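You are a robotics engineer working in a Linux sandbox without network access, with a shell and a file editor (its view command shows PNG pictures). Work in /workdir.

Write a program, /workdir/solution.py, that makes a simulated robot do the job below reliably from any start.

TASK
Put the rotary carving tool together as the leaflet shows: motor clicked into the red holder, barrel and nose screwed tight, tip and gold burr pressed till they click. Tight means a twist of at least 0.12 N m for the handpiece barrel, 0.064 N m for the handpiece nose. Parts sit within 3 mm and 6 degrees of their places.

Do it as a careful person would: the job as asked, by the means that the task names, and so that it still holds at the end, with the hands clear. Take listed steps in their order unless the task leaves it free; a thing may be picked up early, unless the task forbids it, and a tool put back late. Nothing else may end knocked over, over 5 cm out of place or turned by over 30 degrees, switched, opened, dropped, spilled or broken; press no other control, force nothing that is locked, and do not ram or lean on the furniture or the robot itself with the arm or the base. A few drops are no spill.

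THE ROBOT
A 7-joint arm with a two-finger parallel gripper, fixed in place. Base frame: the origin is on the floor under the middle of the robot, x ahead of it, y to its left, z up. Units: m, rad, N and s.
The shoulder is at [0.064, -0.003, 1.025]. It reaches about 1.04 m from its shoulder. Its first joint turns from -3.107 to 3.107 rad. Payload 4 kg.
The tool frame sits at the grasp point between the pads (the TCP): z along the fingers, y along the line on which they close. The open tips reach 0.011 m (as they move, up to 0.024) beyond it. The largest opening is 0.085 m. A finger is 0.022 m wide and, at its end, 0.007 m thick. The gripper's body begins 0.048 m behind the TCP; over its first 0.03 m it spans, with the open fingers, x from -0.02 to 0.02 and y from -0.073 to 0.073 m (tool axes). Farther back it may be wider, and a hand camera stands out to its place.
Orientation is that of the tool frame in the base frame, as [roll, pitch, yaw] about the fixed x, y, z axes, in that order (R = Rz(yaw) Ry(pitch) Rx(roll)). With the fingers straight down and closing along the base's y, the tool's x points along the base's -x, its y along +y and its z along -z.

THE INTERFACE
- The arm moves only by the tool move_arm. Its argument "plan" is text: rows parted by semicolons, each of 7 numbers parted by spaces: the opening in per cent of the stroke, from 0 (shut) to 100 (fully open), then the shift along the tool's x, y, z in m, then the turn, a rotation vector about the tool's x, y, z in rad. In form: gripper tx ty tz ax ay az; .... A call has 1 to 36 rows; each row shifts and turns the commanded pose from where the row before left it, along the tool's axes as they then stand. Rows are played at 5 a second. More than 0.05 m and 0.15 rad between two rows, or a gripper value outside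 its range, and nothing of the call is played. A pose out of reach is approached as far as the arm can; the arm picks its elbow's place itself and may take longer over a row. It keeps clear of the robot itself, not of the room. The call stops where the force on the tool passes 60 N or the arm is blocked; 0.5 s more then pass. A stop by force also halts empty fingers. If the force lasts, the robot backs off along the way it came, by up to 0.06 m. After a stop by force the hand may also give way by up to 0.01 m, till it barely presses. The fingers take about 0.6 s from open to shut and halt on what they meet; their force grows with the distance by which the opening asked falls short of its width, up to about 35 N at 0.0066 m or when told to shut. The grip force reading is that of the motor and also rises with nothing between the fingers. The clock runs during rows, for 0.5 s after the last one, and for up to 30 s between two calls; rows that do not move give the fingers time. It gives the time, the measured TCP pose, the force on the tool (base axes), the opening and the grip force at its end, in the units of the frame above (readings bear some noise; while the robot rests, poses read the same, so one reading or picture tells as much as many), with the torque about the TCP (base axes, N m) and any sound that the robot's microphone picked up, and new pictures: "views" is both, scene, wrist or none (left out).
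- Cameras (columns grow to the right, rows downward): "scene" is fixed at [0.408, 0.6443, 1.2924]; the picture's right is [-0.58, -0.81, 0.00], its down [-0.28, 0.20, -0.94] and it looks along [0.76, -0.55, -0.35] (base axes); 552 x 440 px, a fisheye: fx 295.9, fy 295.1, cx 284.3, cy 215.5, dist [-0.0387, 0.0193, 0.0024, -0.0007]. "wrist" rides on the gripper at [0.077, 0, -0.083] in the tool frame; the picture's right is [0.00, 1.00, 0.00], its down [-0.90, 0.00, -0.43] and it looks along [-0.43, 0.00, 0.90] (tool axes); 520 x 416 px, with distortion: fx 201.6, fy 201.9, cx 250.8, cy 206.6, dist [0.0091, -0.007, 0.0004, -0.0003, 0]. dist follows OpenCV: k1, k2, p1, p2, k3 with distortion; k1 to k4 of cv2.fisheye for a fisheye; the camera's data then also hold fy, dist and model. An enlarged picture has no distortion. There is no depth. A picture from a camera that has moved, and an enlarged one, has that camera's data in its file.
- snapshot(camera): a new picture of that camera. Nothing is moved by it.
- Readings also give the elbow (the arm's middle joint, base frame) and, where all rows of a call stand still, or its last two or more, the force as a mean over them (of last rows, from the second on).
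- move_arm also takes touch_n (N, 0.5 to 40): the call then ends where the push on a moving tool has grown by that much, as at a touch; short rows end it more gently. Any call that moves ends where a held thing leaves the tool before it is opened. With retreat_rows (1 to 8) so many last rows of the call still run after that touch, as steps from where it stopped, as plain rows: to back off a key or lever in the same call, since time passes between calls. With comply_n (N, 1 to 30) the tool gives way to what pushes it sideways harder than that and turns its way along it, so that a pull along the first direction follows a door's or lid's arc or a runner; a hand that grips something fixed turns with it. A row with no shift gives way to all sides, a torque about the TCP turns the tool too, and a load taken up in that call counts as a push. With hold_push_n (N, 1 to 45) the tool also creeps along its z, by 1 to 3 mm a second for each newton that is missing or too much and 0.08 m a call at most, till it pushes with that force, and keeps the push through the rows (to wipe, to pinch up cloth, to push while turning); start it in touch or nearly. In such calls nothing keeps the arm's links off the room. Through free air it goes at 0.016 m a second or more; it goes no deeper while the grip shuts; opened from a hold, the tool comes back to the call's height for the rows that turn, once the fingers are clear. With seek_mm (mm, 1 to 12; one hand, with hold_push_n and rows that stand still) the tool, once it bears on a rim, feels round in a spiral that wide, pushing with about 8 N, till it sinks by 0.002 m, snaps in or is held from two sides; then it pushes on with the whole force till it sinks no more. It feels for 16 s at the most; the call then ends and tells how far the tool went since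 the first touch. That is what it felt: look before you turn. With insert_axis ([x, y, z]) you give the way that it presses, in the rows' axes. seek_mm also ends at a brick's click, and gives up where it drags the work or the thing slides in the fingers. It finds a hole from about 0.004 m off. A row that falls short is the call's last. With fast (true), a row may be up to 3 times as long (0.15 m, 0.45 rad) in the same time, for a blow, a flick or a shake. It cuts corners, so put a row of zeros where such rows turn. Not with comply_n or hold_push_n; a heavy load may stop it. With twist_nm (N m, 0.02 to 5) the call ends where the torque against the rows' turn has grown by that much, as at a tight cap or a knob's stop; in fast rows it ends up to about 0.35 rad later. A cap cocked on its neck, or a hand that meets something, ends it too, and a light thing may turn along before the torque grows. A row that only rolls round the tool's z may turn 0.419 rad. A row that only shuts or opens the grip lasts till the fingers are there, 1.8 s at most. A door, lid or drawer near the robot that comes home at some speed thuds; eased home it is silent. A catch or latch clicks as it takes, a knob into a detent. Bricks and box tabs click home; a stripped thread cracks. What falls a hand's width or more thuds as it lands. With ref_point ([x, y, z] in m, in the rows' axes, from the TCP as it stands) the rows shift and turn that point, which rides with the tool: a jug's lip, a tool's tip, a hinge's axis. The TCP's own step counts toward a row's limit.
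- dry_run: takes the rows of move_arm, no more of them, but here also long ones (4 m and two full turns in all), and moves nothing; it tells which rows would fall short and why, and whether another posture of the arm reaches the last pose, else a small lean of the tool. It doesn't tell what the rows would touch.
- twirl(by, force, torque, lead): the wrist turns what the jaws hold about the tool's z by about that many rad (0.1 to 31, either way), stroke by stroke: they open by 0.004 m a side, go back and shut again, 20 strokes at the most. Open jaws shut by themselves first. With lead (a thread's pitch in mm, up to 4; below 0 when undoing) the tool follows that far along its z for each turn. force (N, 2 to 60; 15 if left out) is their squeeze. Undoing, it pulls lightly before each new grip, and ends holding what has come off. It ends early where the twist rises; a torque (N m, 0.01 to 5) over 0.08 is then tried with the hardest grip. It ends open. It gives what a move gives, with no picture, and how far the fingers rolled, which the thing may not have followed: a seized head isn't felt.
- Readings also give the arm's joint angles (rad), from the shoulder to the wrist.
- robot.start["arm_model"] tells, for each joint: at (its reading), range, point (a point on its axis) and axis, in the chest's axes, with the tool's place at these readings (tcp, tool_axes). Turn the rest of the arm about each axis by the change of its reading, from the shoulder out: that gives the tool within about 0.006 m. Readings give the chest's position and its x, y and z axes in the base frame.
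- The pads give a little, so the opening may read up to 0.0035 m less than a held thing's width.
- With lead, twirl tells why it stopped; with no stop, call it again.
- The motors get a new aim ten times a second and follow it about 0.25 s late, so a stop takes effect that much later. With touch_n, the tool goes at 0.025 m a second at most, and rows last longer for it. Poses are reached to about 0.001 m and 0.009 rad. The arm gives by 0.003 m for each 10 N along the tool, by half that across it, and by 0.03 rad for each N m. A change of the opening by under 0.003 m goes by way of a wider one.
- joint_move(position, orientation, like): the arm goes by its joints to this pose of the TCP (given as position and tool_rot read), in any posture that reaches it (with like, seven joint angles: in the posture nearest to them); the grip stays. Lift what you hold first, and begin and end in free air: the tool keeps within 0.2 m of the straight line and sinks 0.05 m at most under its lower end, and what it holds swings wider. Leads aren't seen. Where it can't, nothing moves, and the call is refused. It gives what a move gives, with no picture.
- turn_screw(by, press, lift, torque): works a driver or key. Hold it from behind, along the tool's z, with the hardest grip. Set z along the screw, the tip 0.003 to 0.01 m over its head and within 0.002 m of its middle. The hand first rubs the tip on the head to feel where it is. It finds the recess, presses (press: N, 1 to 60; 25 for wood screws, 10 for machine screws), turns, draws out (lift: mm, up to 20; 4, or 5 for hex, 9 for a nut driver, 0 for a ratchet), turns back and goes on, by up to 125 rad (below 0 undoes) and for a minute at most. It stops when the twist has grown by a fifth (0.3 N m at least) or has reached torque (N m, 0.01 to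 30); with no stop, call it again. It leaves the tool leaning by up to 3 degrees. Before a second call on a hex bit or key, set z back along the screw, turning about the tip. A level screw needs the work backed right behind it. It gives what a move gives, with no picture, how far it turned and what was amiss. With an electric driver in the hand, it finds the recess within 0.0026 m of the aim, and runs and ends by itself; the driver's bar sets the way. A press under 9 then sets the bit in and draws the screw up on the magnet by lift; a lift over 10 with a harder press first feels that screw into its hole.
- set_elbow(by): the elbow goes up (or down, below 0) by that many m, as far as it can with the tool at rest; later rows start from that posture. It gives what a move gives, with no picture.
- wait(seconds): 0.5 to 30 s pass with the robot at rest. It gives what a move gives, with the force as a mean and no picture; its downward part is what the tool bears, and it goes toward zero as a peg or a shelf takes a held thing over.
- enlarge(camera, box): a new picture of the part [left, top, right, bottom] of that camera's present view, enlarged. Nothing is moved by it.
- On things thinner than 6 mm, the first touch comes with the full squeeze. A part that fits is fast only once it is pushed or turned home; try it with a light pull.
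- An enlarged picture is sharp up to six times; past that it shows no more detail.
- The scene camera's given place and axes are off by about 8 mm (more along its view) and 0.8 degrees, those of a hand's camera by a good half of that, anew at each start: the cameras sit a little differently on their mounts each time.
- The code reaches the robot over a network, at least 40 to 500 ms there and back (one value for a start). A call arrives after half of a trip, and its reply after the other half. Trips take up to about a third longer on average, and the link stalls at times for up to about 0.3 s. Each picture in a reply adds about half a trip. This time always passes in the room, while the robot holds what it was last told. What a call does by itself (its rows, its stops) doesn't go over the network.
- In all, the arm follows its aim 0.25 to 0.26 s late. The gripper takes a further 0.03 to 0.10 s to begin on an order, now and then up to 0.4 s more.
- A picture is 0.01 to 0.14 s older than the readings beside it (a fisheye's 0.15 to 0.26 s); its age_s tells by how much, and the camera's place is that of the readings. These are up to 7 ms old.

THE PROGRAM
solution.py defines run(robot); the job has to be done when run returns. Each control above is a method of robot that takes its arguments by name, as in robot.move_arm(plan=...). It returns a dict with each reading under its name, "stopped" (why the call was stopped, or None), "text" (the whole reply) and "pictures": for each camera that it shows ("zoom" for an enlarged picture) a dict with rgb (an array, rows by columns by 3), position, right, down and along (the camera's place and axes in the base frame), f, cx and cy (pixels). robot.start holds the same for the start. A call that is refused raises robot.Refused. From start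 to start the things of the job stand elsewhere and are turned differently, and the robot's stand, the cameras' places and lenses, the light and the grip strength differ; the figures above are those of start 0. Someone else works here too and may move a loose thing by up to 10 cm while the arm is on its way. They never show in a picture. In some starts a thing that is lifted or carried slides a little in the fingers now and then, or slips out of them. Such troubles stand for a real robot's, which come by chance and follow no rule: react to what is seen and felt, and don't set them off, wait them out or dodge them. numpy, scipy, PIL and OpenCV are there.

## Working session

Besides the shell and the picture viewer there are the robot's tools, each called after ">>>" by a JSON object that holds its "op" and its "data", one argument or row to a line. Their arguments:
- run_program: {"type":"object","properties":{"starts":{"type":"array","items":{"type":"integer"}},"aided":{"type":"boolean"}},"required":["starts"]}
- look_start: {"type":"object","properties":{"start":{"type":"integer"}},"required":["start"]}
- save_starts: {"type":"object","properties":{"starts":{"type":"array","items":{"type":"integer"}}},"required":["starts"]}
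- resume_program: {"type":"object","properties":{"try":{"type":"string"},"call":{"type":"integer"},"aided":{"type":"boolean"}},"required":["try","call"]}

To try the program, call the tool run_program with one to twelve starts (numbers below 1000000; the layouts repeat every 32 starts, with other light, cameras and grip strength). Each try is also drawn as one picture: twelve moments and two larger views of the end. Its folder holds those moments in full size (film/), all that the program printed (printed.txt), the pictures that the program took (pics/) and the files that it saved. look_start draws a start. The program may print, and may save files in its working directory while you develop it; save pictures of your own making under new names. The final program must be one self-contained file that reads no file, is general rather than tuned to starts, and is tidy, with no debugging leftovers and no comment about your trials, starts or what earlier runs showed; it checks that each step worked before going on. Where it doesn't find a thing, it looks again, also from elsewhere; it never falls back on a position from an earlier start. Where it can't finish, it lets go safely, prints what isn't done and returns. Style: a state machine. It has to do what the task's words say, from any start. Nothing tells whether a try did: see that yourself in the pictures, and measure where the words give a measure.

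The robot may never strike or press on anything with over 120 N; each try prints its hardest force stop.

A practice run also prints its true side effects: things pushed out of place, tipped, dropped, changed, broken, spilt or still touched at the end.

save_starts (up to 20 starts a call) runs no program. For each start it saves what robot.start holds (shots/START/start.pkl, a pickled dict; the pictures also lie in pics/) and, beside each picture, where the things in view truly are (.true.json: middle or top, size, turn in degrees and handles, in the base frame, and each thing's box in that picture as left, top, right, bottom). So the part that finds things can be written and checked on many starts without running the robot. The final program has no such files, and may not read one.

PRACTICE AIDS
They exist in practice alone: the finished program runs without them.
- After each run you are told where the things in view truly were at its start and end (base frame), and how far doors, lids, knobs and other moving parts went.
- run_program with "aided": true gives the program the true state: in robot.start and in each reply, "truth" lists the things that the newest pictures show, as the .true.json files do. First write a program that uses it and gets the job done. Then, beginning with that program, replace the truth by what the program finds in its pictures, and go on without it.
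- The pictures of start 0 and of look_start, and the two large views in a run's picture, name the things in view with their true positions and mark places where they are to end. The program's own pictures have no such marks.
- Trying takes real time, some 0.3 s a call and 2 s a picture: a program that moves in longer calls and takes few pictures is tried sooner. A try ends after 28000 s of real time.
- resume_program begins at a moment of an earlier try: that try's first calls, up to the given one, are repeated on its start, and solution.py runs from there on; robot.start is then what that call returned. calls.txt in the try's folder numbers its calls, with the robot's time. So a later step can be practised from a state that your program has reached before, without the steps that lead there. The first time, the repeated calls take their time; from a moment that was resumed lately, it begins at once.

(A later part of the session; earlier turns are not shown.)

```bash
cd /workdir && cat src/c_view.py src/d_arm.py src/e_eye.py
```

```text
# ---------------------------------------------------------------- pictures

class View:
    """An undistorted picture of the hand camera, with the state of the hand at that time."""

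    BINS = 12               # edge directions

    def __init__(self, picture, tool, width, mount, subject):
        self.rgb = picture['rgb']
        self.size = np.array(self.rgb.shape[1::-1])
        self.focal = picture['f']
        self.centre = np.array([picture['cx'], picture['cy']])
        self.tool, self.width = tool, width
        self.camera = tool * mount
        self.scale = self.pixel_size(subject)
        self.image = cv2.GaussianBlur(12 * np.sqrt(self.rgb.astype(np.float32) + 4), (0, 0), 0.9)
        dx, dy = (cv2.Sobel(self.image, cv2.CV_32F, *d, scale=0.125) for d in ((1, 0), (0, 1)))
        xx, yy, xy = (dx * dx).sum(2), (dy * dy).sum(2), (dx * dy).sum(2)
        self.slope = np.sqrt((xx + yy + np.hypot(xx - yy, 2 * xy)) / 2)
        self.direction = np.arctan2(2 * xy, xx - yy) / 2
        self.grain = max(0.5, float(np.percentile(self.slope, 40)))
        self.maps = {}

    def project(self, points):
        seen = self.camera.local(points)
        return seen[..., :2] / np.maximum(seen[..., 2:], 0.01) * self.focal + self.centre

    def ray(self, pixels):
        flat = (np.asarray(pixels, float) - self.centre) / self.focal
        return np.concatenate([flat, np.ones_like(flat[..., :1])], -1) @ self.camera.R.T

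    def pixel_size(self, point):
        return max(self.camera.local(point)[2], 0.01) / self.focal

    def shows(self, points, border=4):
        """Which points are inside the picture and not behind the fingers."""
        pixels = self.project(points)
        inside = ((pixels > border) & (pixels < self.size - 1 - border)).all(-1)
        boxes = hand_boxes(self.width) + np.array([[-0.8], [0.8]]) * MM
        return inside & ~boxes_hide(boxes, self.tool.local(points), self.tool.local(self.camera.p))

    def colours(self, points):
        pixels = np.clip(np.rint(self.project(points)), 0, self.size - 1).astype(int)
        return (self.image[pixels[..., 1], pixels[..., 0]] / 12) ** 2 - 4

    def normals(self, points, tangents):
        pixels = self.project(points)
        along = unit(self.project(points + 0.1 * MM * tangents) - pixels)
        return pixels, np.stack([along[:, 1], -along[:, 0]], 1)

    def edge_map(self, slack):
        """Per edge direction and pixel: how near such an edge is, beyond the usual clutter."""
        slack = max(1, round(slack))
        if slack not in self.maps:
            y, x = np.indices(self.slope.shape, np.float32)
            cos, sin = np.cos(self.direction), np.sin(self.direction)
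            ridge = np.ones(self.slope.shape, bool)
            for side in (-1, 1):
                ridge &= self.slope >= cv2.remap(self.slope, x + side * cos, y + side * sin, cv2.INTER_LINEAR)
            strength = ridge * np.clip((self.slope / self.grain - 1.8) / 2.7, 0, 1)
            disc = cv2.getStructuringElement(cv2.MORPH_ELLIPSE, (2 * slack + 1,) * 2)
            layers = np.zeros((self.BINS, self.size[1] + 2, self.size[0] + 2), np.float32)
            for k in range(self.BINS):
                off = np.abs(wrap(self.direction - k * math.pi / self.BINS, math.pi))
                near = cv2.dilate(strength * np.clip(2.2 - off / 0.2, 0, 1).astype(np.float32), disc)
                near = cv2.GaussianBlur(near.astype(np.float32), (0, 0), 0.45 * slack)
                layers[k, 1:-1, 1:-1] = near - 0.7 * cv2.blur(near, (12 * slack + 1,) * 2)
            self.maps = dict([*self.maps.items()][-1:] + [(slack, layers)])
        return self.maps[slack]

    def support(self, points, tangents, offsets, slack):
        """Summed edge evidence for the points at each of the offsets; slack is in m."""
        layers = self.edge_map(slack / self.scale)
        normal = self.normals(points, tangents)[1]
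        layer = np.rint(np.arctan2(normal[:, 1], normal[:, 0]) / math.pi * self.BINS).astype(int) % self.BINS
        seen = (self.camera.local(points)[None] + (offsets @ self.camera.R)[:, None]).astype(np.float32)
        scale = self.focal / np.maximum(seen[..., 2], 0.01)
        x, y = (np.clip(seen[..., k] * scale + self.centre[k] + 1.5, 0, self.size[k] + 1).astype(int)
                for k in (0, 1))
        return layers[layer, y, x].sum(1)

    def snap(self, points, tangents, reach):
        """The nearest strong edge within `reach` pixels across each point: pixel, normal, weight."""
        pixels, normal = self.normals(points, tangents)
        along = np.stack([-normal[:, 1], normal[:, 0]], 1)
        steps = span(math.ceil(reach) + 1.5, 0.5)
        line = pixels[:, None] + normal[:, None] * steps[:, None]
        profile = sum(cv2.remap(self.image, (line + side * along[:, None]).astype(np.float32), None,
                                cv2.INTER_LINEAR, borderMode=cv2.BORDER_REPLICATE)
                      for side in (-1.5, 0, 1.5))
        slope, steps = np.linalg.norm(profile[:, 4:] - profile[:, :-4], axis=2) / 6, steps[2:-2]
        peak = (slope[:, 1:-1] >= slope[:, :-2]) & (slope[:, 1:-1] >= slope[:, 2:])
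        merit = peak * np.sqrt(slope[:, 1:-1]) * np.exp(-0.5 * (steps[1:-1] / (0.7 * reach)) ** 2)
        best, row = merit.argmax(1) + 1, np.arange(len(points))
        before, top, after = (slope[row, best + k] for k in (-1, 0, 1))
        offset = steps[best] + 0.25 * (before - after) / np.minimum(before - 2 * top + after, -1e-6)
        weight = peak.any(1) * np.clip((top / self.grain - 1.2) / 4, 0, 1)
        return pixels + normal * np.where(weight > 0, offset, 0)[:, None], normal, weight


# ---------------------------------------------------------------- matching shapes to pictures

def visible_edges(shape, pose, view, floor=-math.inf):
    """The shape's edges that the view shows, above the height `floor`, in the base frame."""
    points, tangents = shape.edges(pose.local(view.camera.p))
    points, tangents = pose.apply(points), tangents @ pose.R.T
    keep = view.shows(points) & (points[:, 2] > floor)
    return points[keep], tangents[keep]


def search(shape, views, poses, offsets, slack, floor=-math.inf):
    """Try each pose at each offset; returns the best placement and its share of matched edges."""
    best = (poses[0], -math.inf)
    for pose in poses:
        total, count = np.zeros(len(offsets)), 0
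        for view in views:
            points, tangents = visible_edges(shape, pose, view, floor)
            if len(points):
                total += view.support(points, tangents, offsets, slack)
                count += len(points)
        if total.max() / (count + 10) > best[1]:
            best = (pose.shifted(offsets[total.argmax()]), total.max() / (count + 10))
    return best


def solve(residuals, sigmas, guess, rounds=4):
    """Robust Gauss-Newton on residuals in pixels, with a prior of width `sigmas` around zero."""
    x = guess / sigmas
    for _ in range(rounds):
        r = residuals(x * sigmas)
        J = np.stack([(residuals((x + 1e-3 * e) * sigmas) - r) / 1e-3 for e in np.eye(len(x))], 1)
        w = 1 / (1 + (r / 0.8) ** 2)
        x -= np.linalg.solve(J.T @ (J * w[:, None]) + np.eye(len(x)), J.T @ (w * r) + x)
    return x * sigmas


def refine(shape, views, pose, sigmas, reaches=(1.2, 0.8, 0.5, 0.35), axes=np.eye(3),
           floor=-math.inf, prior=None, pivot=None):
    """Fit the pose to the edges.

    sigmas: freedom to shift along and to turn about the `axes` (six numbers), around `prior`;
    reaches: how far (mm) to look for edges in each round; pivot: the point that it turns about.
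    """
    prior = prior or pose
    sigmas = np.maximum(np.array(sigmas, float), 1e-6)
    middle = shape.middle if pivot is None else prior.local(pivot)
    for reach in reaches:
        matches = []
        for view in views:
            points, tangents = visible_edges(shape, pose, view, floor)
            if len(points):
                pixels = max(1.5, reach * MM / view.pixel_size(pose.p))
                matches.append((view, pose.local(points), *view.snap(points, tangents, pixels)))
        if not matches:
            break
        so_far = np.r_[(pose.apply(middle) - prior.apply(middle)) @ axes,
                       turn_vector(pose.R @ prior.R.T) @ axes]

        def place(x):
            return prior.turned(axes @ x[3:], prior.apply(middle)).shifted(axes @ x[:3])

        def residuals(x):
            trial = place(x)
            return np.concatenate([((view.project(trial.apply(points)) - found) * normal).sum(1) * weight
                                   for view, points, found, normal, weight in matches])

        pose = place(solve(residuals, sigmas, so_far))
    return pose


def agreement(shape, views, pose, floor=-math.inf, slack=0.5 * MM):
    """Share of the shape's visible edges that the pictures show at this pose."""
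    return search(shape, views, [pose], np.zeros((1, 3)), slack, floor)[1]


# ---------------------------------------------------------------- arm

class Arm:
    """Moves the tool to poses of the base frame and keeps the latest readings."""

    ROLL_LIMIT = 2.85       # of the last joint, with a margin
    REACH = 0.722           # from the shoulder to the wrist, with the elbow still bent
    WRIST = 0.3095          # from the TCP back to the wrist
    UPPER_ARM, FOREARM = 0.421, 0.314
    ROW_TURN = 0.14

    def __init__(self, robot):
        self.robot = robot
        self.opening = STROKE
        self.heard = ''
        self.aim = None
        self.take(robot.start)
        model = robot.start['arm_model']
        chest = np.array(robot.start['chest position'])
        self.shoulder = chest + [*model['point'][0][:2], model['point'][1][2]]

    def take(self, reply):
        self.reply = reply
        self.stopped = reply['stopped']
        self.tool = Pose(reply['position'], Rotation.from_euler('xyz', reply['tool_rot']).as_matrix())
        self.width = reply['gripper_width']
        self.roll = reply['joint angles'][6]
        self.force = np.array(reply.get('mean force', reply['ft_force']), float)
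        self.heard += ' '.join(line for line in reply['text'].split('\n') if line.startswith('heard'))
        if self.aim is None or np.linalg.norm(turn_vector(self.aim @ self.tool.R.T)) > 0.011:
            self.aim = self.tool.R

    def bearing(self, point):
        return math.atan2(point[1] - self.shoulder[1], point[0] - self.shoulder[0])

    def wrist(self, pose):
        """From the shoulder to the wrist with the tool at this pose."""
        return pose.p - self.WRIST * pose.axis - self.shoulder

    def stretch(self, pose):
        return np.linalg.norm(self.wrist(pose))

    def bend(self, pose):
        """Angle between forearm and tool at this pose, with the elbow up."""
        way, length = unit(self.wrist(pose)), self.stretch(pose)
        along = min((self.UPPER_ARM ** 2 - self.FOREARM ** 2 + length ** 2) / (2 * length), self.UPPER_ARM)
        elbow = way * along + unit(UP - way * way[2]) * math.sqrt(self.UPPER_ARM ** 2 - along ** 2)
        return math.acos(unit(way * length - elbow) @ pose.axis)

    def plain_roll(self, pose):
        """Angle of the last joint at this pose, with the elbow up."""
        return wrap(split_hand(pose.R)[0] - self.bearing(pose.p) - math.pi)

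    def roll_at(self, pose):
        """Expected angle of the last joint at this pose, and the yaw change that leads there."""
        if self.tool.lies or pose.lies:
            return self.plain_roll(pose), wrap(split_hand(pose.R)[0] - split_hand(self.aim)[0])
        change = split_hand(pose.R)[0] - split_hand(self.aim)[0]
        swept = self.bearing(pose.p) - self.bearing(self.tool.p)
        roll = wrap(self.roll + change - swept)
        return roll, roll - self.roll + swept

    def reaches(self, pose):
        """Whether the arm can take the pose; a level hand is to point outward, camera up."""
        if self.stretch(pose) > self.REACH:
            return False
        if not pose.lies:
            return abs(self.roll_at(pose)[0]) <= self.ROLL_LIMIT
        return (pose.R[2, 0] > 0 and abs(wrap(pose.heading - self.bearing(pose.p))) < 1.0
                and math.hypot(*self.wrist(pose)[:2]) > 0.29 and self.bend(pose) < 1.9)

    def within_reach(self, pose, height):
        """The pose raised to this height, and drawn toward the shoulder as far as needed."""
        pose = pose.shifted(UP * (height - pose.p[2]))
        inward = unit((self.shoulder - pose.p) * [1, 1, 0])
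        poses = [pose.shifted(inward * way) for way in np.arange(0, 0.2, 0.004)]
        return next((pose for pose in poses if self.stretch(pose) <= self.REACH), poses[-1])

    def play(self, steps, **options):
        """Play rows of (shift, turn) at the present opening; ends at the first stop."""
        percent = 100 * float(np.clip(self.opening / STROKE, 0, 1))
        for first in range(0, len(steps), 36):
            rows = steps[first:first + 36]
            for row in rows:
                self.aim = self.aim @ turn(row[3:])
            plan = '; '.join(' '.join('%.5f' % v for v in (percent, *row)) for row in rows)
            self.take(self.robot.move_arm(plan=plan, **options))
            if self.stopped:
                break
        return not self.stopped

    def move(self, goal, step=0.04, rest=0, **options):
        """Go in a straight line, rolling the way that the last joint allows."""
        yaw, lean = split_hand(self.aim)
        goal_yaw, goal_lean = split_hand(goal.R)
        change = wrap(goal_yaw - yaw)
        if abs(change) > 0.2:
            change = self.roll_at(goal)[1]
        way = goal.p - self.tool.p
        angle = abs(change) + np.linalg.norm(goal_lean - lean)
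        count = max(1, math.ceil(np.linalg.norm(way) / step), math.ceil(angle / self.ROW_TURN))
        weights = [1.0] if count == 1 else [0.4] + [1.0] * (count - 1) + [0.6]
        rows, R, done = [], self.aim, 0.0
        for weight in weights:
            share = weight / count
            done += share
            following = turn(lean + (goal_lean - lean) * done) @ hand_down(yaw + change * done)
            rows.append([*(R.T @ way * share), *turn_vector(R.T @ following)])
            R = following
        return self.play(rows + [[0] * 6] * rest, **options)

    def fold(self, goal):
        """Go by the joints, which the change between a hanging and a level hand needs."""
        posture = [0.7, 0, 2.2, 0, -1.5, 0] if goal.lies else [0.6, 0, 1.2, 0, 1.35, self.plain_roll(goal)]
        try:
            self.take(self.robot.joint_move(position=goal.p.tolist(),
                                            orientation=Rotation.from_matrix(goal.R).as_euler('xyz').tolist(),
                                            like=[self.bearing(goal.p), *posture]))
        except self.robot.Refused:
            return False
        return not self.stopped

    def shift(self, offset, **options):
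        return self.move(Pose(self.tool.p + offset, self.aim), **options)

    def settle(self, goal, point=(0, 0, 0), tolerance=0.4 * MM, tries=8):
        """Correct until a point that rides with the tool lies where the goal puts it."""
        self.move(goal, step=0.02, rest=2)
        for _ in range(tries):
            error = goal.apply(point) - self.tool.apply(point)
            if math.hypot(error[0], error[1]) <= tolerance and abs(error[2]) <= 0.8 * MM:
                break
            self.shift(error, rest=2)
        return np.linalg.norm(goal.apply(point) - self.tool.apply(point)) < 2 * MM

    def grip(self, opening, rest=2):
        self.opening = opening
        self.play([[0] * 6] * (1 + rest))

    def push(self, force, seconds, **options):
        """Creep straight down until the tool pushes with this force."""
        rows = [[0] * 6] * int(np.clip(5 * seconds, 2, 36))
        down = [float(v) for v in self.tool.R.T @ -UP]
        return self.play(rows, hold_push_n=force, insert_axis=down, **options)

    def twirl(self, **options):
        self.take(self.robot.twirl(**options))
        self.aim, self.opening = self.tool.R, self.width


# ---------------------------------------------------------------- hand camera

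class Eye:
    """The hand camera: its mount on the tool, and enlarged pictures of places."""

    def __init__(self, robot, arm):
        self.robot, self.arm = robot, arm
        lens = robot.start['pictures']['wrist']
        self.size = np.array(lens['rgb'].shape[1::-1])
        self.focal, self.centre = lens['f'], np.array([lens['cx'], lens['cy']])
        u, _, vt = np.linalg.svd(np.stack([lens[k] for k in ('right', 'down', 'along')], 1))
        self.mount = arm.tool.inverse() * Pose(lens['position'], u @ vt)

    def enlarge(self, middle, zoom):
        size = np.round(self.size / zoom)
        corner = np.round(np.clip(middle - size / 2, 0, self.size - size))
        box = [int(v) for v in (*corner, *(corner + size))]
        return self.robot.enlarge(camera='wrist', box=box)['pictures']['zoom']

    def frame(self, points, margin):
        """Corners of the box of the plain picture around the points and a margin (m)."""
        seen = (self.arm.tool * self.mount).local(np.atleast_2d(points))
        depth = np.maximum(seen[:, 2:], 0.02)
        pixels = seen[:, :2] / depth * self.focal + self.centre
        border = margin * self.focal / depth
        return (np.clip((pixels - border).min(0), 0, self.size - 1),
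                np.clip((pixels + border).max(0), 1, self.size))

    def view(self, picture, points):
        return View(picture, self.arm.tool, self.arm.width, self.mount, np.atleast_2d(points).mean(0))

    def close_up(self, points, margin):
        """One picture, enlarged as far as still holds the points."""
        low, high = self.frame(points, margin)
        zoom = float(np.clip((self.size / np.maximum(high - low, 1)).min(), 1.25, 6))
        return self.view(self.enlarge((low + high) / 2, zoom), points)

    def mosaic(self, points, zoom):
        """Enlarged pictures of the region of the points, joined into one."""
        low, high = self.frame(points, 0)
        tile = self.size / zoom - 6
        counts = np.ceil((high - low) / tile).astype(int)
        centre = (self.centre - low) * zoom
        rgb = np.zeros((*np.ceil((high - low) * zoom).astype(int)[::-1], 3), np.uint8)
        for cell in grid(*(np.arange(count) for count in counts)):
            picture = self.enlarge(low + (cell + 0.5) * (high - low) / counts, zoom)
            scale = self.focal * zoom / picture['f']
            shift = centre - scale * np.array([picture['cx'], picture['cy']])
            cv2.warpAffine(picture['rgb'], np.c_[scale * np.eye(2), shift], rgb.shape[1::-1], rgb,
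                           cv2.INTER_CUBIC, cv2.BORDER_TRANSPARENT)
        return self.view({'rgb': rgb, 'f': self.focal * zoom, 'cx': centre[0], 'cy': centre[1]}, points)

    def pose_to_see(self, point, height, yaw, lean=0.0, aside=0.0, below=0.0):
        """Tool pose at this TCP height that has the point so many rad off the picture's middle."""
        R = hand_down(yaw, lean)
        sight = R @ self.mount.R @ [math.tan(aside), -math.tan(below), 1]
        offset = R @ self.mount.p
        camera = point + sight * (height + offset[2] - point[2]) / sight[2]
        return Pose(camera - offset, R)
```

```bash
cd /workdir && cat src/f_find.py src/g_scene.py
```

```text
# ---------------------------------------------------------------- finding things

CELL = 0.048                # side of the squares in which the table is searched


def red_patches(view):
    """Guesses at the holder's place, one for each lone red patch, by its direction and size."""
    rgb = cv2.GaussianBlur(view.rgb, (0, 0), 1).astype(float)
    red = ((rgb[..., 0] - rgb[..., 1]) / (rgb.sum(2) + 10) > 0.13).astype(np.uint8)
    _, _, stats, middles = cv2.connectedComponentsWithStats(red)
    guesses = []
    for (_, _, width, height, area), middle in zip(stats[1:], middles[1:]):
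        ray = view.ray(middle)
        depth = view.focal * math.sqrt(0.0045 * (abs(ray[2]) + 0.2) / area)
        if 0.2 < depth < 0.9 and area > 0.35 * width * height and ray[2] < 0:
            guesses.append(view.camera.p + depth * ray)
    return sorted(guesses, key=lambda point: np.linalg.norm(point - view.camera.p))


def match_holder(view, guess):
    """The holder's pose near a guess that is rough along the line of sight, and its score."""
    sight = unit(guess - view.camera.p)
    axes = turn(swing(UP, sight)).T
    offsets = grid(span(12 * MM, 2 * MM), span(12 * MM, 2 * MM), span(0.09, 0.018)) @ axes
    guesses = [upright(guess - 0.015 * UP, yaw) for yaw in np.arange(0, math.pi, 0.07)]
    pose, _ = search(HOLDER, [view], guesses, offsets, 1.6 * MM)
    pose = refine(HOLDER, [view], pose, [0.03, 0.03, 0.03, 0, 0, 0.1], (2.0, 1.5, 1.0, 0.7))
    return pose, agreement(HOLDER, [view], pose, slack=0.8 * MM)


def fit_mount(views, mount, holder):
    """Fit the camera's mount and the holder's pose to views of the holder from several sides."""
    shifts = grid(span(27 * MM, 1.8 * MM), span(27 * MM, 1.8 * MM), span(20 * MM, 10 * MM))
    placed = []
    for view in views:
        guesses = [holder.turned(UP * angle) for angle in span(0.05, 0.05)]
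        pose, _ = search(HOLDER, [view], guesses, shifts @ view.camera.R.T, 1.4 * MM)
        placed.append(refine(HOLDER, [view], pose, [0.01] * 3 + [0.02] * 3, (1.5, 1.0, 0.6, 0.4)))

    def unpack(x):
        return mount * Pose(x[:3], turn(x[3:6])), holder.turned(UP * x[9]).shifted(x[6:9])

    def residuals(x):
        trial_mount, trial = unpack(x)
        errors = []
        for view, points, found, normal, weight in matches:
            view.camera = view.tool * trial_mount
            errors.append(((view.project(trial.apply(points)) - found) * normal).sum(1) * weight)
        return np.concatenate(errors)

    x = np.zeros(10)
    for reach in (0.4, 0.8, 0.5):
        matches = []
        for view, pose in zip(views, placed):
            points, tangents = visible_edges(HOLDER, pose, view)
            pixels = max(1.5, reach * MM / view.pixel_size(pose.p))
            matches.append((view, pose.local(points), *view.snap(points, tangents, pixels)))
        x = solve(residuals, np.array([0.006] * 3 + [0.01] * 3 + [0.03] * 4), x, 12)
        residuals(x)
        placed = [unpack(x)[1]] * len(views)
    return unpack(x)


def colour_fit(shape, views, pose, level):
    """Share of the shape's tell-tale bands that have their colour, against the table's."""
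    votes = []
    for view in views:
        table = np.median(view.colours(circle_edge(pose.p * [1, 1, 0] + level * UP, 0.05, 24)[0]), axis=0)
        toward = unit(pose.local(view.camera.p) * [1, 1, 0])
        for colour, radius, height in shape.marks:
            points = pose.apply([turn(UP * a) @ toward * radius + height * UP for a in (-0.6, 0, 0.6)])
            for red, green, blue in view.colours(points)[view.shows(points)] / (table + 1):
                votes.append({'dark': blue < 0.9, 'light': blue > 0.55,
                              'cream': red > 1.15 * blue and red > 0.9,
                              'gold': red > 1.7 * blue}[colour])
    return np.mean(votes) if votes else 1.0


def is_busy(views, cell):
    """Whether a strong edge shows in this square of the table."""
    points = cell.apply(grid(span(CELL / 2, MM), span(CELL / 2, MM), [5 * MM]))
    for view in views:
        x, y = np.rint(view.project(points[view.shows(points)])).astype(int).T
        if (view.slope[y, x] > max(3.0, 4 * view.grain)).sum() > 8:
            return True
    return False


def overlap(shape, pose, other, there):
    """Whether two parts would take up some of the same piece of the table."""
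    heights = [np.linspace(MM, s.height - MM, 9) for s in (shape, other)]
    first, second = (p.apply(np.outer(h, UP))[:, :2] for p, h in zip((pose, there), heights))
    apart = np.linalg.norm(first[:, None] - second, axis=2)
    return (apart < 0.8 * (shape.radius_at(heights[0])[:, None] + other.radius_at(heights[1]))).any()


def swivelled(shape, pose, half, step):
    """The pose, and if it lies also turned a little either way on the table."""
    middle = pose.apply(shape.middle)
    return [pose.turned(UP * angle, middle) for angle in (span(half, step) if pose.lies else [0])]


def candidates(shape, views, cells, postures, floor, count=6):
    """The likeliest places of a part in square cells of the table, as (pose, score)."""
    offsets = grid(span(CELL / 2, 2.4 * MM), span(CELL / 2, 2.4 * MM), [0])
    rough = [search(shape, views, [cell * posture for posture in postures], offsets @ cell.R.T, 1.7 * MM, floor)
             for cell in cells]
    fine = grid(span(3 * MM, 0.75 * MM), span(3 * MM, 0.75 * MM), [0])
    found = []
    for pose, _ in sorted(rough, key=lambda item: -item[1])[:count]:
        pose, _ = search(shape, views, swivelled(shape, pose, 0.15, 0.03), fine, 0.8 * MM, floor)
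        pose = refine(shape, views, pose, [2 * MM, 2 * MM, 0, 0, 0, 0.05 * pose.lies], (1.2, 0.8), floor=floor)
        found.append((pose, agreement(shape, views, pose, floor, 0.8 * MM)))
    return found


def fit_on_table(part, views, place, within, floor):
    """Fit the part near the place where it is thought to stand or lie: pose and score."""
    shape = part.keyed
    offsets = grid(span(within, 0.6 * MM), span(within, 0.6 * MM), [0])
    if place.lies:
        place, _ = search(part.shape, views, swivelled(shape, place, 0.2, 0.02), offsets, 0.6 * MM)
        turns = [0.05, 0, 0.05]
    else:
        turns = [0.03, 0.03, 0.05] if part.stored else [0, 0, 0.05]
    rolls = span(math.pi / 6, 0.04) if shape is KEYED_MOTOR else [0]
    pose, _ = search(shape, views, [place.turned(place.axis * roll) for roll in rolls], offsets, 0.6 * MM, floor)
    pose = refine(shape, views, pose, [2 * MM, 2 * MM, 0, *turns], axes=turn(UP * pose.heading), floor=floor)
    return pose, agreement(shape, views, pose, floor)


def between_pads(held):
    """A pose in the tool frame, set straight and centred as the closing pads leave it."""
    axis = unit(held.axis * [1, 0, 1])
    return Pose(held.p * [1, 0, 1], turn(swing(held.axis, axis)) @ held.R)


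def fit_held(shape, views, expected):
    """The pose of the part in the fingers, which may have slid or swung there, and its score.

    Pictures tell little about depth, so a slide is believed only if it fits clearly better.
    """
    tool = views[0].tool
    pivot = tool.apply(UP * (finger_reach(views[0].width) - PAD_PIVOT))
    slides = np.arange(-7 * MM, 0.02, 0.7 * MM)

    def fit(across, along, swung, sigmas, prior=None):
        guesses = [expected.turned(tool.R[:, 1] * angle, pivot) for angle in span(swung, 0.015)]
        offsets = grid(span(across, 0.7 * MM), span(0.5 * MM, 0.5 * MM), along)
        pose, _ = search(shape, views, guesses, offsets @ tool.R.T, 0.6 * MM)
        pose = refine(shape, views, pose, [*sigmas, 0.01, 0.03, 0.03], axes=tool.R, prior=prior, pivot=pivot)
        return pose, agreement(shape, views, pose)

    best = fit(0, [0], 0.03, (0.05 * MM, MM, 0.05 * MM), expected)
    for across, swung, freedom, gain in ((0, 0.03, 0.1 * MM, 0.03), (7 * MM, 0.48, MM, 0.06)):
        if best[1] < 0.55 or not across:
            other = fit(across, slides, swung, (freedom, MM, MM))
            best = other if other[1] > best[1] + gain else best
    return best


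def fit_on_stack(part, view, seat):
    """The part's pose on the axis of its seat, at whatever height it rests, and its score."""
    floor = seat.p[2] + part.sunk
    heights = np.arange(-3 * MM, part.entry - part.seat + 3 * MM, 0.4 * MM)
    offsets = grid(span(0.4 * MM, 0.4 * MM), span(0.4 * MM, 0.4 * MM), heights)
    pose, _ = search(part.shape, [view], [seat], offsets, 0.5 * MM, floor)
    centred = seat.shifted(UP * (pose.p[2] - seat.p[2]))
    sideways = np.cross(UP, unit((view.camera.p - seat.p) * [1, 1, 0]))
    pose = refine(part.shape, [view], pose, [0.03 * MM, MM, 2 * MM, 0.01, 0.003, 0], (0.8, 0.5, 0.35),
                  np.stack([np.cross(sideways, UP), sideways, UP], 1), floor, centred)
    return pose, agreement(part.shape, [view], pose, floor)


# ---------------------------------------------------------------- the scene

class Scene:
    """Where the holder, the leaflet, the block and the parts are."""

    DEPTH, WIDTH = 0.24, 0.288      # half sizes of the searched area around the holder
    FOUND = 0.2                     # least score of a part in a survey
    SURE = 0.36                     # under this score a part is also looked for on its side

    def __init__(self, holder, shoulder):
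        self.holder = holder
        self.table = holder.p[2]
        away = holder.R[:, 1] * np.sign(holder.R[:, 1] @ (holder.p - shoulder))
        self.frame = upright(holder.p, math.atan2(away[1], away[0]))
        self.leaflet = self.frame * Pose([0.17, 0, 0])
        self.block = None
        self.places = {}
        self.built = []
        self.doubts = []        # (part, pose) where a close look did not show the part

    def lift(self, height):
        """Correct the height of everything."""
        self.table += height
        for pose in (self.holder, self.frame, self.leaflet, self.block, *self.places.values()):
            if pose:
                pose.p[2] += height

    def area(self):
        return self.frame.apply(grid([-self.DEPTH, self.DEPTH], [-self.WIDTH, self.WIDTH], [0, 0.05]))

    def on_axis(self, height):
        return self.holder.shifted(UP * height)

    def floor(self, part, pose):
        """Below this height the block hides the part at this pose."""
        return self.table + BLOCK.height + MM if part.stored and not pose.lies else -math.inf

    def find_leaflet(self, views):
        offsets = grid(span(0.08, 2.5 * MM), span(0.07, 2.5 * MM), [0]) @ self.frame.R.T
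        guesses = [(self.frame * Pose([0.21, 0, 0])).turned(UP * a) for a in span(0.21, 0.014)]
        pose, score = search(LEAFLET, views, guesses, offsets, 2.5 * MM)
        if score > self.FOUND:
            self.leaflet = pose

    def find_block(self, views, hole):
        offsets = grid(span(4 * MM, MM), span(4 * MM, MM), [0])
        guesses = [upright([hole[0], hole[1], self.table], yaw) * Pose([BLOCK_PITCH, 0, 0])
                   for yaw in np.arange(0, 2 * math.pi, 0.03)]
        self.block, _ = search(BLOCK, views, guesses, offsets, 1.5 * MM)

    def is_table_around(self, views, point):
        """Whether some of a circle around the point has the colour of the table around the holder."""
        around = circle_edge(self.holder.p, 0.075, 48)[0]
        points = circle_edge(np.array([point[0], point[1], self.table]), 0.035, 24)[0]
        for view in views:
            ratio = np.log((view.colours(points) + 5) / (np.median(view.colours(around), axis=0) + 5))
            alike = (np.ptp(ratio, axis=1) < 0.22) & (np.abs(ratio.mean(1)) < 0.6)
            if np.mean(alike & view.shows(points)) > 0.2:
                return True
        return False

    def is_open_table(self, views, point):
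        beside_plate = (np.abs(self.holder.local(point)[:2]) > np.abs(PLATE.corner[:2]) + 2 * MM).any()
        before, along = self.leaflet.local(point)[:2]
        return (beside_plate and (before < 0 or abs(along) > LEAFLET.side[1] / 2)
                and self.is_table_around(views, point))

    def sightings(self, views, part, cells, postures):
        """Where the part may be in one of these postures, as (score, part, pose)."""
        found = []
        for pose, score in candidates(part.shape, views, cells, postures, self.floor(part, postures[0])):
            score *= 0.5 + 0.5 * colour_fit(part.shape, views, pose, self.table)
            if score > self.FOUND and self.is_open_table(views, pose.apply(part.shape.middle)):
                score *= 0.6 ** sum(other is part and there.lies == pose.lies
                                    and np.linalg.norm(there.p - pose.p) < 0.015 for other, there in self.doubts)
                found.append((score, part, pose))
        return found

    def assign(self, sightings):
        """Give each part its best sighting that no other part has a better claim to."""
        self.places = {}
        scores = collections.defaultdict(float)
        for score, part, pose in sorted(sightings, key=lambda sighting: -sighting[0]):
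            if part not in self.places and not any(overlap(part.shape, pose, other.shape, there)
                                                   for other, there in self.places.items()):
                self.places[part], scores[part] = pose, score
        return scores

    def update(self, views):
        """Find the leaflet, every loose part and the block anew."""
        self.find_leaflet(views)
        loose = [part for part in PARTS if part not in self.built]
        cells = [self.frame * Pose(middle) for middle in grid(span(self.DEPTH, CELL), span(self.WIDTH, CELL), [0])]
        found = [sighting for part in loose
                 for sighting in self.sightings(views, part, cells, [Pose(UP * part.stored)])]
        scores = self.assign(found)
        cells = [cell for cell in cells if is_busy(views, cell) and self.is_table_around(views, cell.p)]
        for part in (part for part in loose if scores[part] < self.SURE):
            headings = np.arange(0, 2 * math.pi, min(0.25, 7 * MM / part.shape.height))
            postures = [upright([0, 0, 0], heading) * part.shape.fallen() for heading in headings]
            found += self.sightings(views, part, cells, postures)
        self.assign(found)
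        holes = [pose.p for part, pose in self.places.items() if part.stored and not pose.lies]
        if holes:
            self.find_block(views, holes[0])

    def obstacles(self, skip, stack):
        """Points on all but the part `skip`; stack: the parts to count as built, or None for no holder."""
        things = [(PLATE, self.holder), (LEAFLET, self.leaflet)]
        things += [(part.shape, pose) for part, pose in self.places.items()
                   if part is not skip and part not in (stack or ())]
        if stack is not None:
            things += [(HOLDER, self.holder)] + [(part.shape, self.on_axis(part.seat)) for part in stack]
        if self.block:
            things += [(BLOCK, self.block), (TAPER_BURR, self.block)]
        return np.concatenate([pose.apply(shape.surface()) for shape, pose in things])

    def free_spot(self, part):
        """The place on the near side of the holder that is farthest from all but this part."""
        obstacles = self.obstacles(part, self.built)[:, :2]
        spots = [self.frame.apply(turn(UP * angle) @ [-away, 0, 0])
                 for away, angle in grid([0.11, 0.14, 0.17], span(1.2, 0.15))]
        return max(spots, key=lambda spot: np.linalg.norm(obstacles - spot[:2], axis=1).min())


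# ---------------------------------------------------------------- choosing hand poses

YAWS = np.arange(0, 2 * math.pi, 0.13)
LEANS = span(0.48, 0.08)


def pinch(part, point, R, aside, back):
    """Tool pose that has the point between the pads, so far off their middle and back from their end."""
    return Pose(point - R @ [aside, 0, finger_reach(part.width) - back], R)


def grasp_pose(part, place, yaw, lean=0.0):
    """Tool pose that holds the standing part at its grip height."""
    aside = float(np.clip(0.025 * lean, -6 * MM, 6 * MM))      # toward the pads' lower corner
    height = part.grip + PAD_PIVOT * math.cos(lean) + (PAD_HALF - abs(aside)) * abs(math.sin(lean))
    return pinch(part, place.apply(UP * height), hand_down(yaw, lean), aside, PAD_PIVOT)


def grasps(part, place, table):
    """The tool poses that hold the part; on one that lies, the pads keep off the table and its foot."""
    if not place.lies:
        return [grasp_pose(part, place, yaw, lean) for yaw, lean in grid(YAWS, LEANS)]
    poses = []
    for side, lean, aside in grid([0, math.pi], LEANS[::2], span(6 * MM, 3 * MM)):
        R = hand_down(place.heading + side, lean)
        corners = np.outer([-PAD_HALF - aside, PAD_HALF - aside], R[:, 0])
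        height = part.grip
        for _ in range(2):
            room = place.apply(UP * height)[2] + corners[:, 2].min() - table - 1.2 * MM
            back = min(room / math.cos(lean), 9 * MM)
            height = part.grip - ((corners + back * R[:, 2]) @ place.axis).min()
        if back > 3 * MM and height <= part.hold:
            poses.append(pinch(part, place.apply(UP * height), R, aside, back))
    return poses


def grip_frame(part, place):
    """A level frame at the part's grip that follows the part over the table."""
    return upright(place.apply(UP * (part.grip + PAD_PIVOT)), place.heading)


def tool_poses(part, held, pose):
    """Tool poses that put the held part at the standing pose, for the turns about its axis that fit."""
    step = math.pi / 3 if part.shape is MOTOR else math.pi / 24
    return [pose.turned(UP * yaw) * held.inverse() for yaw in np.arange(0, 2 * math.pi - 0.01, step)]


def clearance(pose, opening, obstacles):
    """Least distance between the hand and the obstacles on the way straight down to the pose."""
    near = obstacles[np.linalg.norm((obstacles - pose.p)[:, :2], axis=1) < (0.42 if pose.lies else 0.25)]
    boxes = np.concatenate([hand_boxes(opening), WRIST_BOXES])
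    wrist = min(pose.apply(grid(*box.T))[:, 2].min() for box in WRIST_BOXES) - obstacles[:, 2].min()
    return min(box_distance(boxes, pose.local(near - UP * rise)).min(initial=wrist - 0.010)
               for rise in (0, 0.025, 0.05))


def choose(arm, poses, opening, obstacles, above):
    """The pose that is in reach, also at the height `above`, clear, upright and soon reached."""
    options = [(2 * np.linalg.norm(split_hand(pose.R)[1]) + 0.04 * abs(arm.roll_at(pose)[1]), pose)
               for pose in poses
               if arm.reaches(pose) and arm.reaches(pose.shifted(UP * (above - pose.p[2])))]
    least, best = math.inf, None
    for cost, pose in sorted(options, key=lambda option: option[0]):
        if cost >= least:
            break
        gap = clearance(pose, opening, obstacles)
        cost += 100 * max(0.0, 0.016 - gap)
        if gap > 2 * MM and cost < least:
            least, best = cost, pose
    return best
```

```bash
cd /workdir && cat src/h_job.py
```

```text
# ---------------------------------------------------------------- the state machine

class Trouble(Exception):
    """The job cannot go on."""


class Job:
    """Each state is a method that does its work, checks it and returns the next state."""

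    CLEAR = 0.10            # height over the table above which nothing loose stands
    HOVER = CLEAR + 0.028   # the TCP's height that keeps the fingers above that
    HIGH = 0.32             # the TCP's height for surveys and for folding the wrist
    SLACK = 0.016           # how much wider than a part the fingers come down
    WIDE = 0.06             # an opening that leaves the view of the stack free
    SEEN = 0.27             # least score of a part in a close-up
    HOME = 2 * MM           # a part this near to its seat is home

    def __init__(self, robot):
        self.robot = robot
        self.arm = Arm(robot)
        self.eye = Eye(robot, self.arm)
        self.holder = None
        self.scene = None
        self.touched = False    # whether the height of the scene has been felt
        self.part = PARTS[0]
        self.stance = None      # the planned grasp, in the part's grip frame
        self.views = []         # close-ups of the part on the table
        self.held = None        # the part's pose in the tool frame
        self.origin = None      # where the held part was taken from
        self.fast = False       # whether the part has clicked or come tight
        self.tries = collections.Counter()

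    def run(self):
        state = self.find_holder
        try:
            while state:
                state = state()
        except (Trouble, self.robot.Refused) as trouble:
            self.give_up(trouble)

    def count(self, what, limit):
        """Note one more attempt at something for the present part; returns the earlier ones."""
        self.tries[self.part, what] += 1
        if self.tries[self.part, what] > limit:
            raise Trouble(f'could not {what} ({self.part.name})')
        return self.tries[self.part, what] - 1

    # -- moving about

    def travel(self, goal, opening=None):
        """Go up, over everything on the table and down to the goal; set the opening on the way."""
        arm, scene = self.arm, self.scene
        hang = max(self.HOVER - self.CLEAR, -(arm.tool.R @ self.held.p)[2] if self.held else 0.0)
        stack = scene.built if self.held else PARTS[:len(scene.built) + 1]
        folds = arm.tool.lies or goal.lies
        levels = np.maximum.accumulate([self.CLEAR + hang, stack_height(stack) + 0.012 + hang,
                                        max(goal.p[2] - scene.table, self.HIGH * folds)]) + scene.table
        for level in levels:
            if level > arm.tool.p[2] + 3 * MM and not arm.move(arm.within_reach(Pose(arm.tool.p, arm.aim), level)):
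                return False
        if opening is not None:
            arm.opening = opening
        over = arm.within_reach(goal, levels[-1])
        return (arm.fold(over) if folds else arm.move(over)) and arm.move(goal, step=0.025, rest=4)

    def viewpoint(self, point, height, yaw, lean=0.0, aside=0.0, below=0.0):
        """The reachable pose nearest to this way of looking at the point."""
        poses = (self.eye.pose_to_see(point, height, yaw + change, lean + more, aside, below)
                 for more in (0, 0.15, 0.3) for change in sorted(span(1.5, 0.1), key=abs))
        pose = next(filter(self.arm.reaches, poses), None)
        if pose is None:
            raise Trouble('a place to look from is out of reach')
        return pose

    def overview(self, yaw):
        """Go high up, to where the camera sees the whole table."""
        scene = self.scene
        pose = self.viewpoint(scene.holder.p, scene.table + self.HIGH - 0.01, scene.frame.yaw + yaw, 0.15, 0, 0.35)
        self.travel(pose, STROKE)

    # -- planning

    def plan_fitting(self, part, held):
        """The best tool pose that puts the part, held like this, on its seat; or None."""
        poses = tool_poses(part, held, self.scene.on_axis(part.seat))
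        above = poses[0].p[2] + part.entry - part.seat + 0.012
        return choose(self.arm, poses, part.width + self.SLACK, self.scene.obstacles(part, None), above)

    def plan_grasp(self, part, stack):
        """The best tool pose to take the part with; of a fallen one, if possible so that it can be fitted."""
        scene, place = self.scene, self.scene.places[part]
        poses = grasps(part, place, scene.table)
        fitting = [pose for pose in poses if place.lies and self.plan_fitting(part, pose.inverse() * place)]
        limits = (part.width + self.SLACK, scene.obstacles(part, stack), scene.table + self.HOVER)
        return choose(self.arm, fitting, *limits) or choose(self.arm, poses, *limits)

    def plan_over_stack(self, place, opening):
        """The best upright tool pose for taking the part at this place on the stack; or None."""
        poses = [grasp_pose(self.part, place, yaw) for yaw in YAWS]
        return choose(self.arm, poses, opening, self.scene.obstacles(self.part, None), poses[0].p[2] + 0.03)

    # -- the part at hand

    def look_at(self, pose, margin):
        shape = self.part.shape
        return self.eye.close_up(pose.apply([UP * 0, UP * shape.height]), shape.radius + margin)

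    def look_at_ends(self, pose):
        """A close-up of each end of a long part, or one of a short part."""
        shape = self.part.shape
        if shape.height < 0.04:
            return [self.look_at(pose, 0.012)]
        return [self.eye.close_up(pose.apply([UP * low, UP * (low + 0.015)]), shape.radius + 0.008)
                for low in (0.0, shape.height - 0.015)]

    def locate(self, views, place, within):
        return fit_on_table(self.part, views, place, within, self.scene.floor(self.part, place))

    def close_on_part(self):
        """Shut the fingers; if what they hold is not as wide as the part, open them again."""
        self.arm.grip(0.0)
        if -3.8 * MM < self.arm.width - self.part.width < 2 * MM:
            return True
        self.arm.grip(self.part.width + self.SLACK)
        return False

    def is_holding(self):
        return self.arm.width > 1.5 * MM

    def nearest_tool_for(self, pose):
        return min(tool_poses(self.part, self.held, pose),
                   key=lambda tool: np.linalg.norm(turn_vector(tool.R @ self.arm.aim.T)))

    def depth(self):
        """How far the held part's foot is above its seat."""
        return self.arm.tool.apply(self.held.p)[2] - self.scene.table - self.part.seat

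    def has_clicked(self):
        return self.part.fastening == 'click' and 'snap' in self.arm.heard

    def lower(self):
        """Push the held part lightly down till it rests; tells whether that is on its seat or thread."""
        for _ in range(6):
            before = self.depth()
            self.arm.push(6, 1.2 + (before - self.part.play) / 0.016)
            if self.depth() < self.part.play + 0.7 * MM or before - self.depth() < MM:
                break
        return self.has_clicked() or self.depth() < self.part.play + self.HOME

    def let_go(self, opening):
        self.arm.push(1, 1.2)
        self.arm.grip(opening)
        self.held = None

    def put_down(self):
        """Set the held part into its hole or onto a free spot; a fallen one with its top toward the arm."""
        part, scene, arm, origin = self.part, self.scene, self.arm, self.origin
        middle = origin.apply(part.shape.middle)
        spot = middle if part.stored and not origin.lies else scene.free_spot(part)
        inward = arm.bearing(spot) + math.pi - origin.heading
        turns = inward + np.array([-1.3, -0.9, -0.6, 0.6, 0.9, 1.3]) if origin.lies else YAWS
        poses = [origin.turned(UP * angle, middle).shifted((spot - middle) * [1, 1, 0]) * self.held.inverse()
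                 for angle in turns]
        goal = choose(arm, poses, part.width + self.SLACK, scene.obstacles(part, scene.built),
                      scene.table + self.HOVER) or min(poses, key=arm.stretch)
        self.travel(goal.shifted(UP * 0.035))
        arm.settle(goal.shifted(UP * 0.025), self.held.p)
        arm.push(3, 3.0)
        scene.places[part] = goal * self.held
        self.let_go(part.width + self.SLACK)

    # -- states: getting to know the scene

    def find_holder(self):
        arm = self.arm
        for bearing, reach in ((0, 0.42), (0.3, 0.48), (-0.3, 0.48), (0.9, 0.42), (-0.9, 0.42)):
            point = arm.shoulder + upright([0, 0, 0], bearing).apply([reach, 0, 0.07])
            arm.move(Pose(point, hand_down(bearing - 0.35)), rest=4)
            for guess in red_patches(self.eye.close_up(arm.tool.p, 1.0))[:4]:
                self.holder, score = match_holder(self.eye.close_up(guess, 0.075), guess)
                if score > 0.5:
                    return self.calibrate
        raise Trouble('the red holder is not to be seen')

    def calibrate(self):
        """Find the camera's true mount from looks at the holder from all round."""
        self.count('calibrate the camera', 2)
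        middle = self.holder.p + 0.02 * UP
        views = []
        for yaw, lean, height, aside in ((-0.9, 0, 0.19, 0.6), (-0.5, 0, 0.19, -0.6), (-0.5, 0.3, 0.13, 0),
                                         (-1.7, 0, 0.13, 0), (-3.0, -0.25, 0.14, 0), (-4.5, 0, 0.13, 0),
                                         (-5.6, 0, 0.23, 0)):
            self.arm.move(self.viewpoint(middle, self.holder.p[2] + height,
                                         self.arm.bearing(middle) + yaw, lean, aside), rest=4)
            views.append(self.eye.close_up(middle, 0.058))
        mount, holder = fit_mount(views, self.eye.mount, self.holder)
        if np.median([agreement(HOLDER, [view], holder) for view in views]) < 0.5:
            return self.find_holder
        self.eye.mount = mount
        self.scene = Scene(holder, self.arm.shoulder)
        return self.survey

    def survey(self):
        """Find all loose things; each further survey for a part looks from other sides."""
        scene = self.scene
        attempt = self.count('find the part', 10)
        views = []
        for yaw in ((0.4, -0.4), (-0.9, 0.9), (-0.2, -1.6))[attempt % 3]:
            self.overview(yaw)
            views.append(self.eye.mosaic(scene.area(), 2.8))
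        scene.update(views)
        if self.part not in scene.places:
            return self.inspect if self.tries[self.part, 'line the part up'] else self.survey
        return self.approach if self.touched else self.touch

    def touch(self):
        """Feel the holder's top, since pictures leave the camera's height a little open."""
        scene, arm, opening = self.scene, self.arm, 0.029
        self.touched = True
        top = scene.on_axis(HOLDER.height).p
        poses = [Pose(top + UP * (finger_reach(opening) + 8 * MM), hand_down(yaw)) for yaw in YAWS]
        goal = choose(arm, poses, opening, scene.obstacles(None, None), scene.table + self.HOVER)
        if goal and self.travel(goal, opening):
            arm.push(4, 2.4)
            error = arm.tool.p[2] - finger_reach(arm.width) - top[2]
            if arm.force[2] > 1.5 and abs(error) < 3 * MM:
                scene.lift(error)
                self.eye.mount = self.eye.mount.shifted(-UP * error)
        return self.make_room

    def make_room(self):
        """Go on with the leaflet, but first move away a part that the growing tool would shut in."""
        scene = self.scene
        shut_in = (part for step, part in enumerate(PARTS)
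                   if part in scene.places and not part.stored and not self.tries[part, 'set the part down']
                   and not self.plan_grasp(part, PARTS[:step]) and self.plan_grasp(part, scene.built))
        self.part = next(shut_in, PARTS[len(scene.built)])
        return self.approach

    # -- states: fetching a part

    def approach(self):
        """Hover over the part in a stance that is clear of the rest, and look closely."""
        part, scene = self.part, self.scene
        self.count('get near the part', 14)
        goal = part in scene.places and self.plan_grasp(part, scene.built)
        if not goal:
            return self.survey
        place = scene.places[part]
        self.stance = grip_frame(part, place).inverse() * goal
        if not self.travel(goal.shifted(UP * (scene.table + self.HOVER - goal.p[2])), part.width + self.SLACK):
            return self.survey
        self.views = [self.look_at(place, 0.022)]
        scene.places[part], score = self.locate(self.views, place, 0.009)
        if score < self.SEEN or colour_fit(part.shape, self.views, scene.places[part], scene.table) < 0.4:
            scene.doubts.append((part, place))
            return self.survey
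        return self.grasp

    def grasp(self):
        """Come down around the part, look again, correct and shut the fingers."""
        part, scene, arm = self.part, self.scene, self.arm
        self.count('grasp the part', 10)
        place = scene.places[part]
        goal = grip_frame(part, place) * self.stance
        arm.move(goal.shifted(UP * (arm.tool.p[2] - goal.p[2])))
        if not arm.move(goal.shifted(UP * 3 * MM), step=0.005, rest=3, touch_n=4):
            return self.survey
        view = self.look_at(place, 0.008)
        place, _ = self.locate(self.views + [view], place, 1.2 * MM)
        if agreement(part.shape, [view], place, scene.floor(part, place)) < self.SEEN:
            return self.survey
        arm.settle(grip_frame(part, place) * self.stance, tolerance=0.6 * MM)
        if not self.close_on_part():
            return self.survey
        place = arm.tool * between_pads(arm.tool.inverse() * place)
        self.origin, _ = self.locate([self.look_at(place, 0.008)], place, 1.2 * MM)
        self.held = arm.tool.inverse() * self.origin
        del scene.places[part]
        return self.carry

    def carry(self):
        part, arm = self.part, self.arm
        self.count('carry the part', 10)
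        arm.shift(UP * 0.025, step=0.006)
        if not self.is_holding():
            return self.recover
        goal = part is PARTS[len(self.scene.built)] and self.plan_fitting(part, self.held)
        if not goal:
            return self.set_down
        arrived = self.travel(goal.shifted(UP * (part.entry - part.seat + 0.012)))
        if not self.is_holding():
            return self.recover
        return self.align if arrived else self.set_down

    def set_down(self):
        """Put the part where it can be taken in a better way."""
        self.count('set the part down', 4)
        self.put_down()
        return self.make_room

    # -- states: fitting a part

    def align(self):
        """Measure how the part sits in the fingers and bring it into line with its seat."""
        part, scene, arm = self.part, self.scene, self.arm
        attempt = self.count('line the part up', 14)
        expected = arm.tool * self.held
        pose, score = fit_held(part.keyed, self.look_at_ends(expected), expected)
        if not self.is_holding():
            return self.recover
        if score < self.SEEN:
            arm.shift(UP * 0.01, rest=3)
            return self.set_down if attempt % 3 == 2 else self.align
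        self.held = arm.tool.inverse() * pose
        arm.settle(self.nearest_tool_for(scene.on_axis(part.entry + 3 * MM)), self.held.p)
        return self.insert if self.is_holding() else self.recover

    def insert(self):
        """Lower the part onto its seat; where it comes to bear on a rim, feel for the way in."""
        part, arm = self.part, self.arm
        self.count('get the part in', 9)
        arm.heard = ''
        home = self.lower()
        if not home and self.is_holding():
            arm.push(5, 1.0, seek_mm=3)
            home = self.lower()
        if not self.is_holding():
            return self.recover
        if not home:
            return self.draw_out
        self.fast = part.fastening == 'slide'
        if self.fast or arm.tool.lies:
            return self.release
        return self.press if part.fastening == 'click' else self.screw

    def draw_out(self):
        part = self.part
        self.arm.shift(UP * (part.entry - part.seat + 0.008 - self.depth()), step=0.006, rest=3)
        return self.align

    def press(self):
        """Push harder and harder till it clicks; a leaning hand first takes a new, upright hold."""
        arm = self.arm
        for force in (12, 18, 25, 34):
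            slides = self.depth() < -1.5 * MM
            if self.has_clicked() or slides or math.pi - arm.tool.tilt > 0.12:
                break
            arm.push(force, 1.6)
        return self.release

    def screw(self):
        part, scene, arm = self.part, self.scene, self.arm
        self.let_go(part.width + 0.008)
        arm.settle(grasp_pose(part, scene.on_axis(part.seat + part.play), split_hand(arm.aim)[0]))
        for _ in range(4):
            arm.twirl(by=25, force=20, torque=part.torque, lead=1.0)
            if arm.stopped:
                break
        self.fast = 'rose to the torque' in (arm.stopped or '')
        return self.release

    def release(self):
        arm = self.arm
        if self.held:
            self.let_go(self.part.width + self.SLACK)
        self.fast = self.fast or self.has_clicked()
        arm.shift(UP * 0.012, step=0.004)
        if arm.tool.lies:
            return self.inspect
        arm.grip(self.WIDE, rest=3)
        return self.verify

    def inspect(self):
        """Bring the open hand from elsewhere to where it sees the part's seat."""
        goal = self.plan_over_stack(self.scene.on_axis(self.part.seat + 0.012), self.WIDE)
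        return self.verify if goal and self.travel(goal, self.WIDE) else self.survey

    def verify(self):
        """Look whether the part is home; if it is on the stack but not fast, take hold of it again."""
        part, scene, arm = self.part, self.scene, self.arm
        seat = scene.on_axis(part.seat)
        pose, score = fit_on_stack(part, self.look_at(seat, 0.012), seat)
        if score < self.SEEN:
            return self.survey
        if self.fast and pose.p[2] - seat.p[2] < self.HOME:
            scene.built.append(part)
            self.fast = False
            if part is PARTS[-1]:
                return self.finish
            self.part = PARTS[len(scene.built)]
            return self.approach
        attempt = self.count('get the part home', 7)
        arm.opening = part.width + self.SLACK
        arm.settle(grasp_pose(part, pose, split_hand(arm.aim)[0]))
        if not self.close_on_part():
            return self.survey
        self.held = between_pads(arm.tool.inverse() * pose)
        return self.draw_out if attempt % 2 and part.fastening != 'screw' else self.insert

    # -- states: troubles and the end

    def recover(self):
        """The part has left the fingers: let things come to rest and look for it."""
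        self.held = None
        self.fast = False
        self.arm.grip(self.part.width + self.SLACK)
        return self.survey

    def finish(self):
        self.overview(-0.4)
        print('The carving tool is put together.')

    def give_up(self, trouble):
        done = self.scene.built if self.scene else ()
        print(f'Stopped: {trouble}. Not done:', ', '.join(part.name for part in PARTS if part not in done))
        try:
            if self.held:
                self.put_down()
            if self.scene:
                self.overview(-0.4)
        except (Trouble, self.robot.Refused) as further:
            print(f'The hand could not get clear: {further}')


def run(robot):
    Job(robot).run()
```

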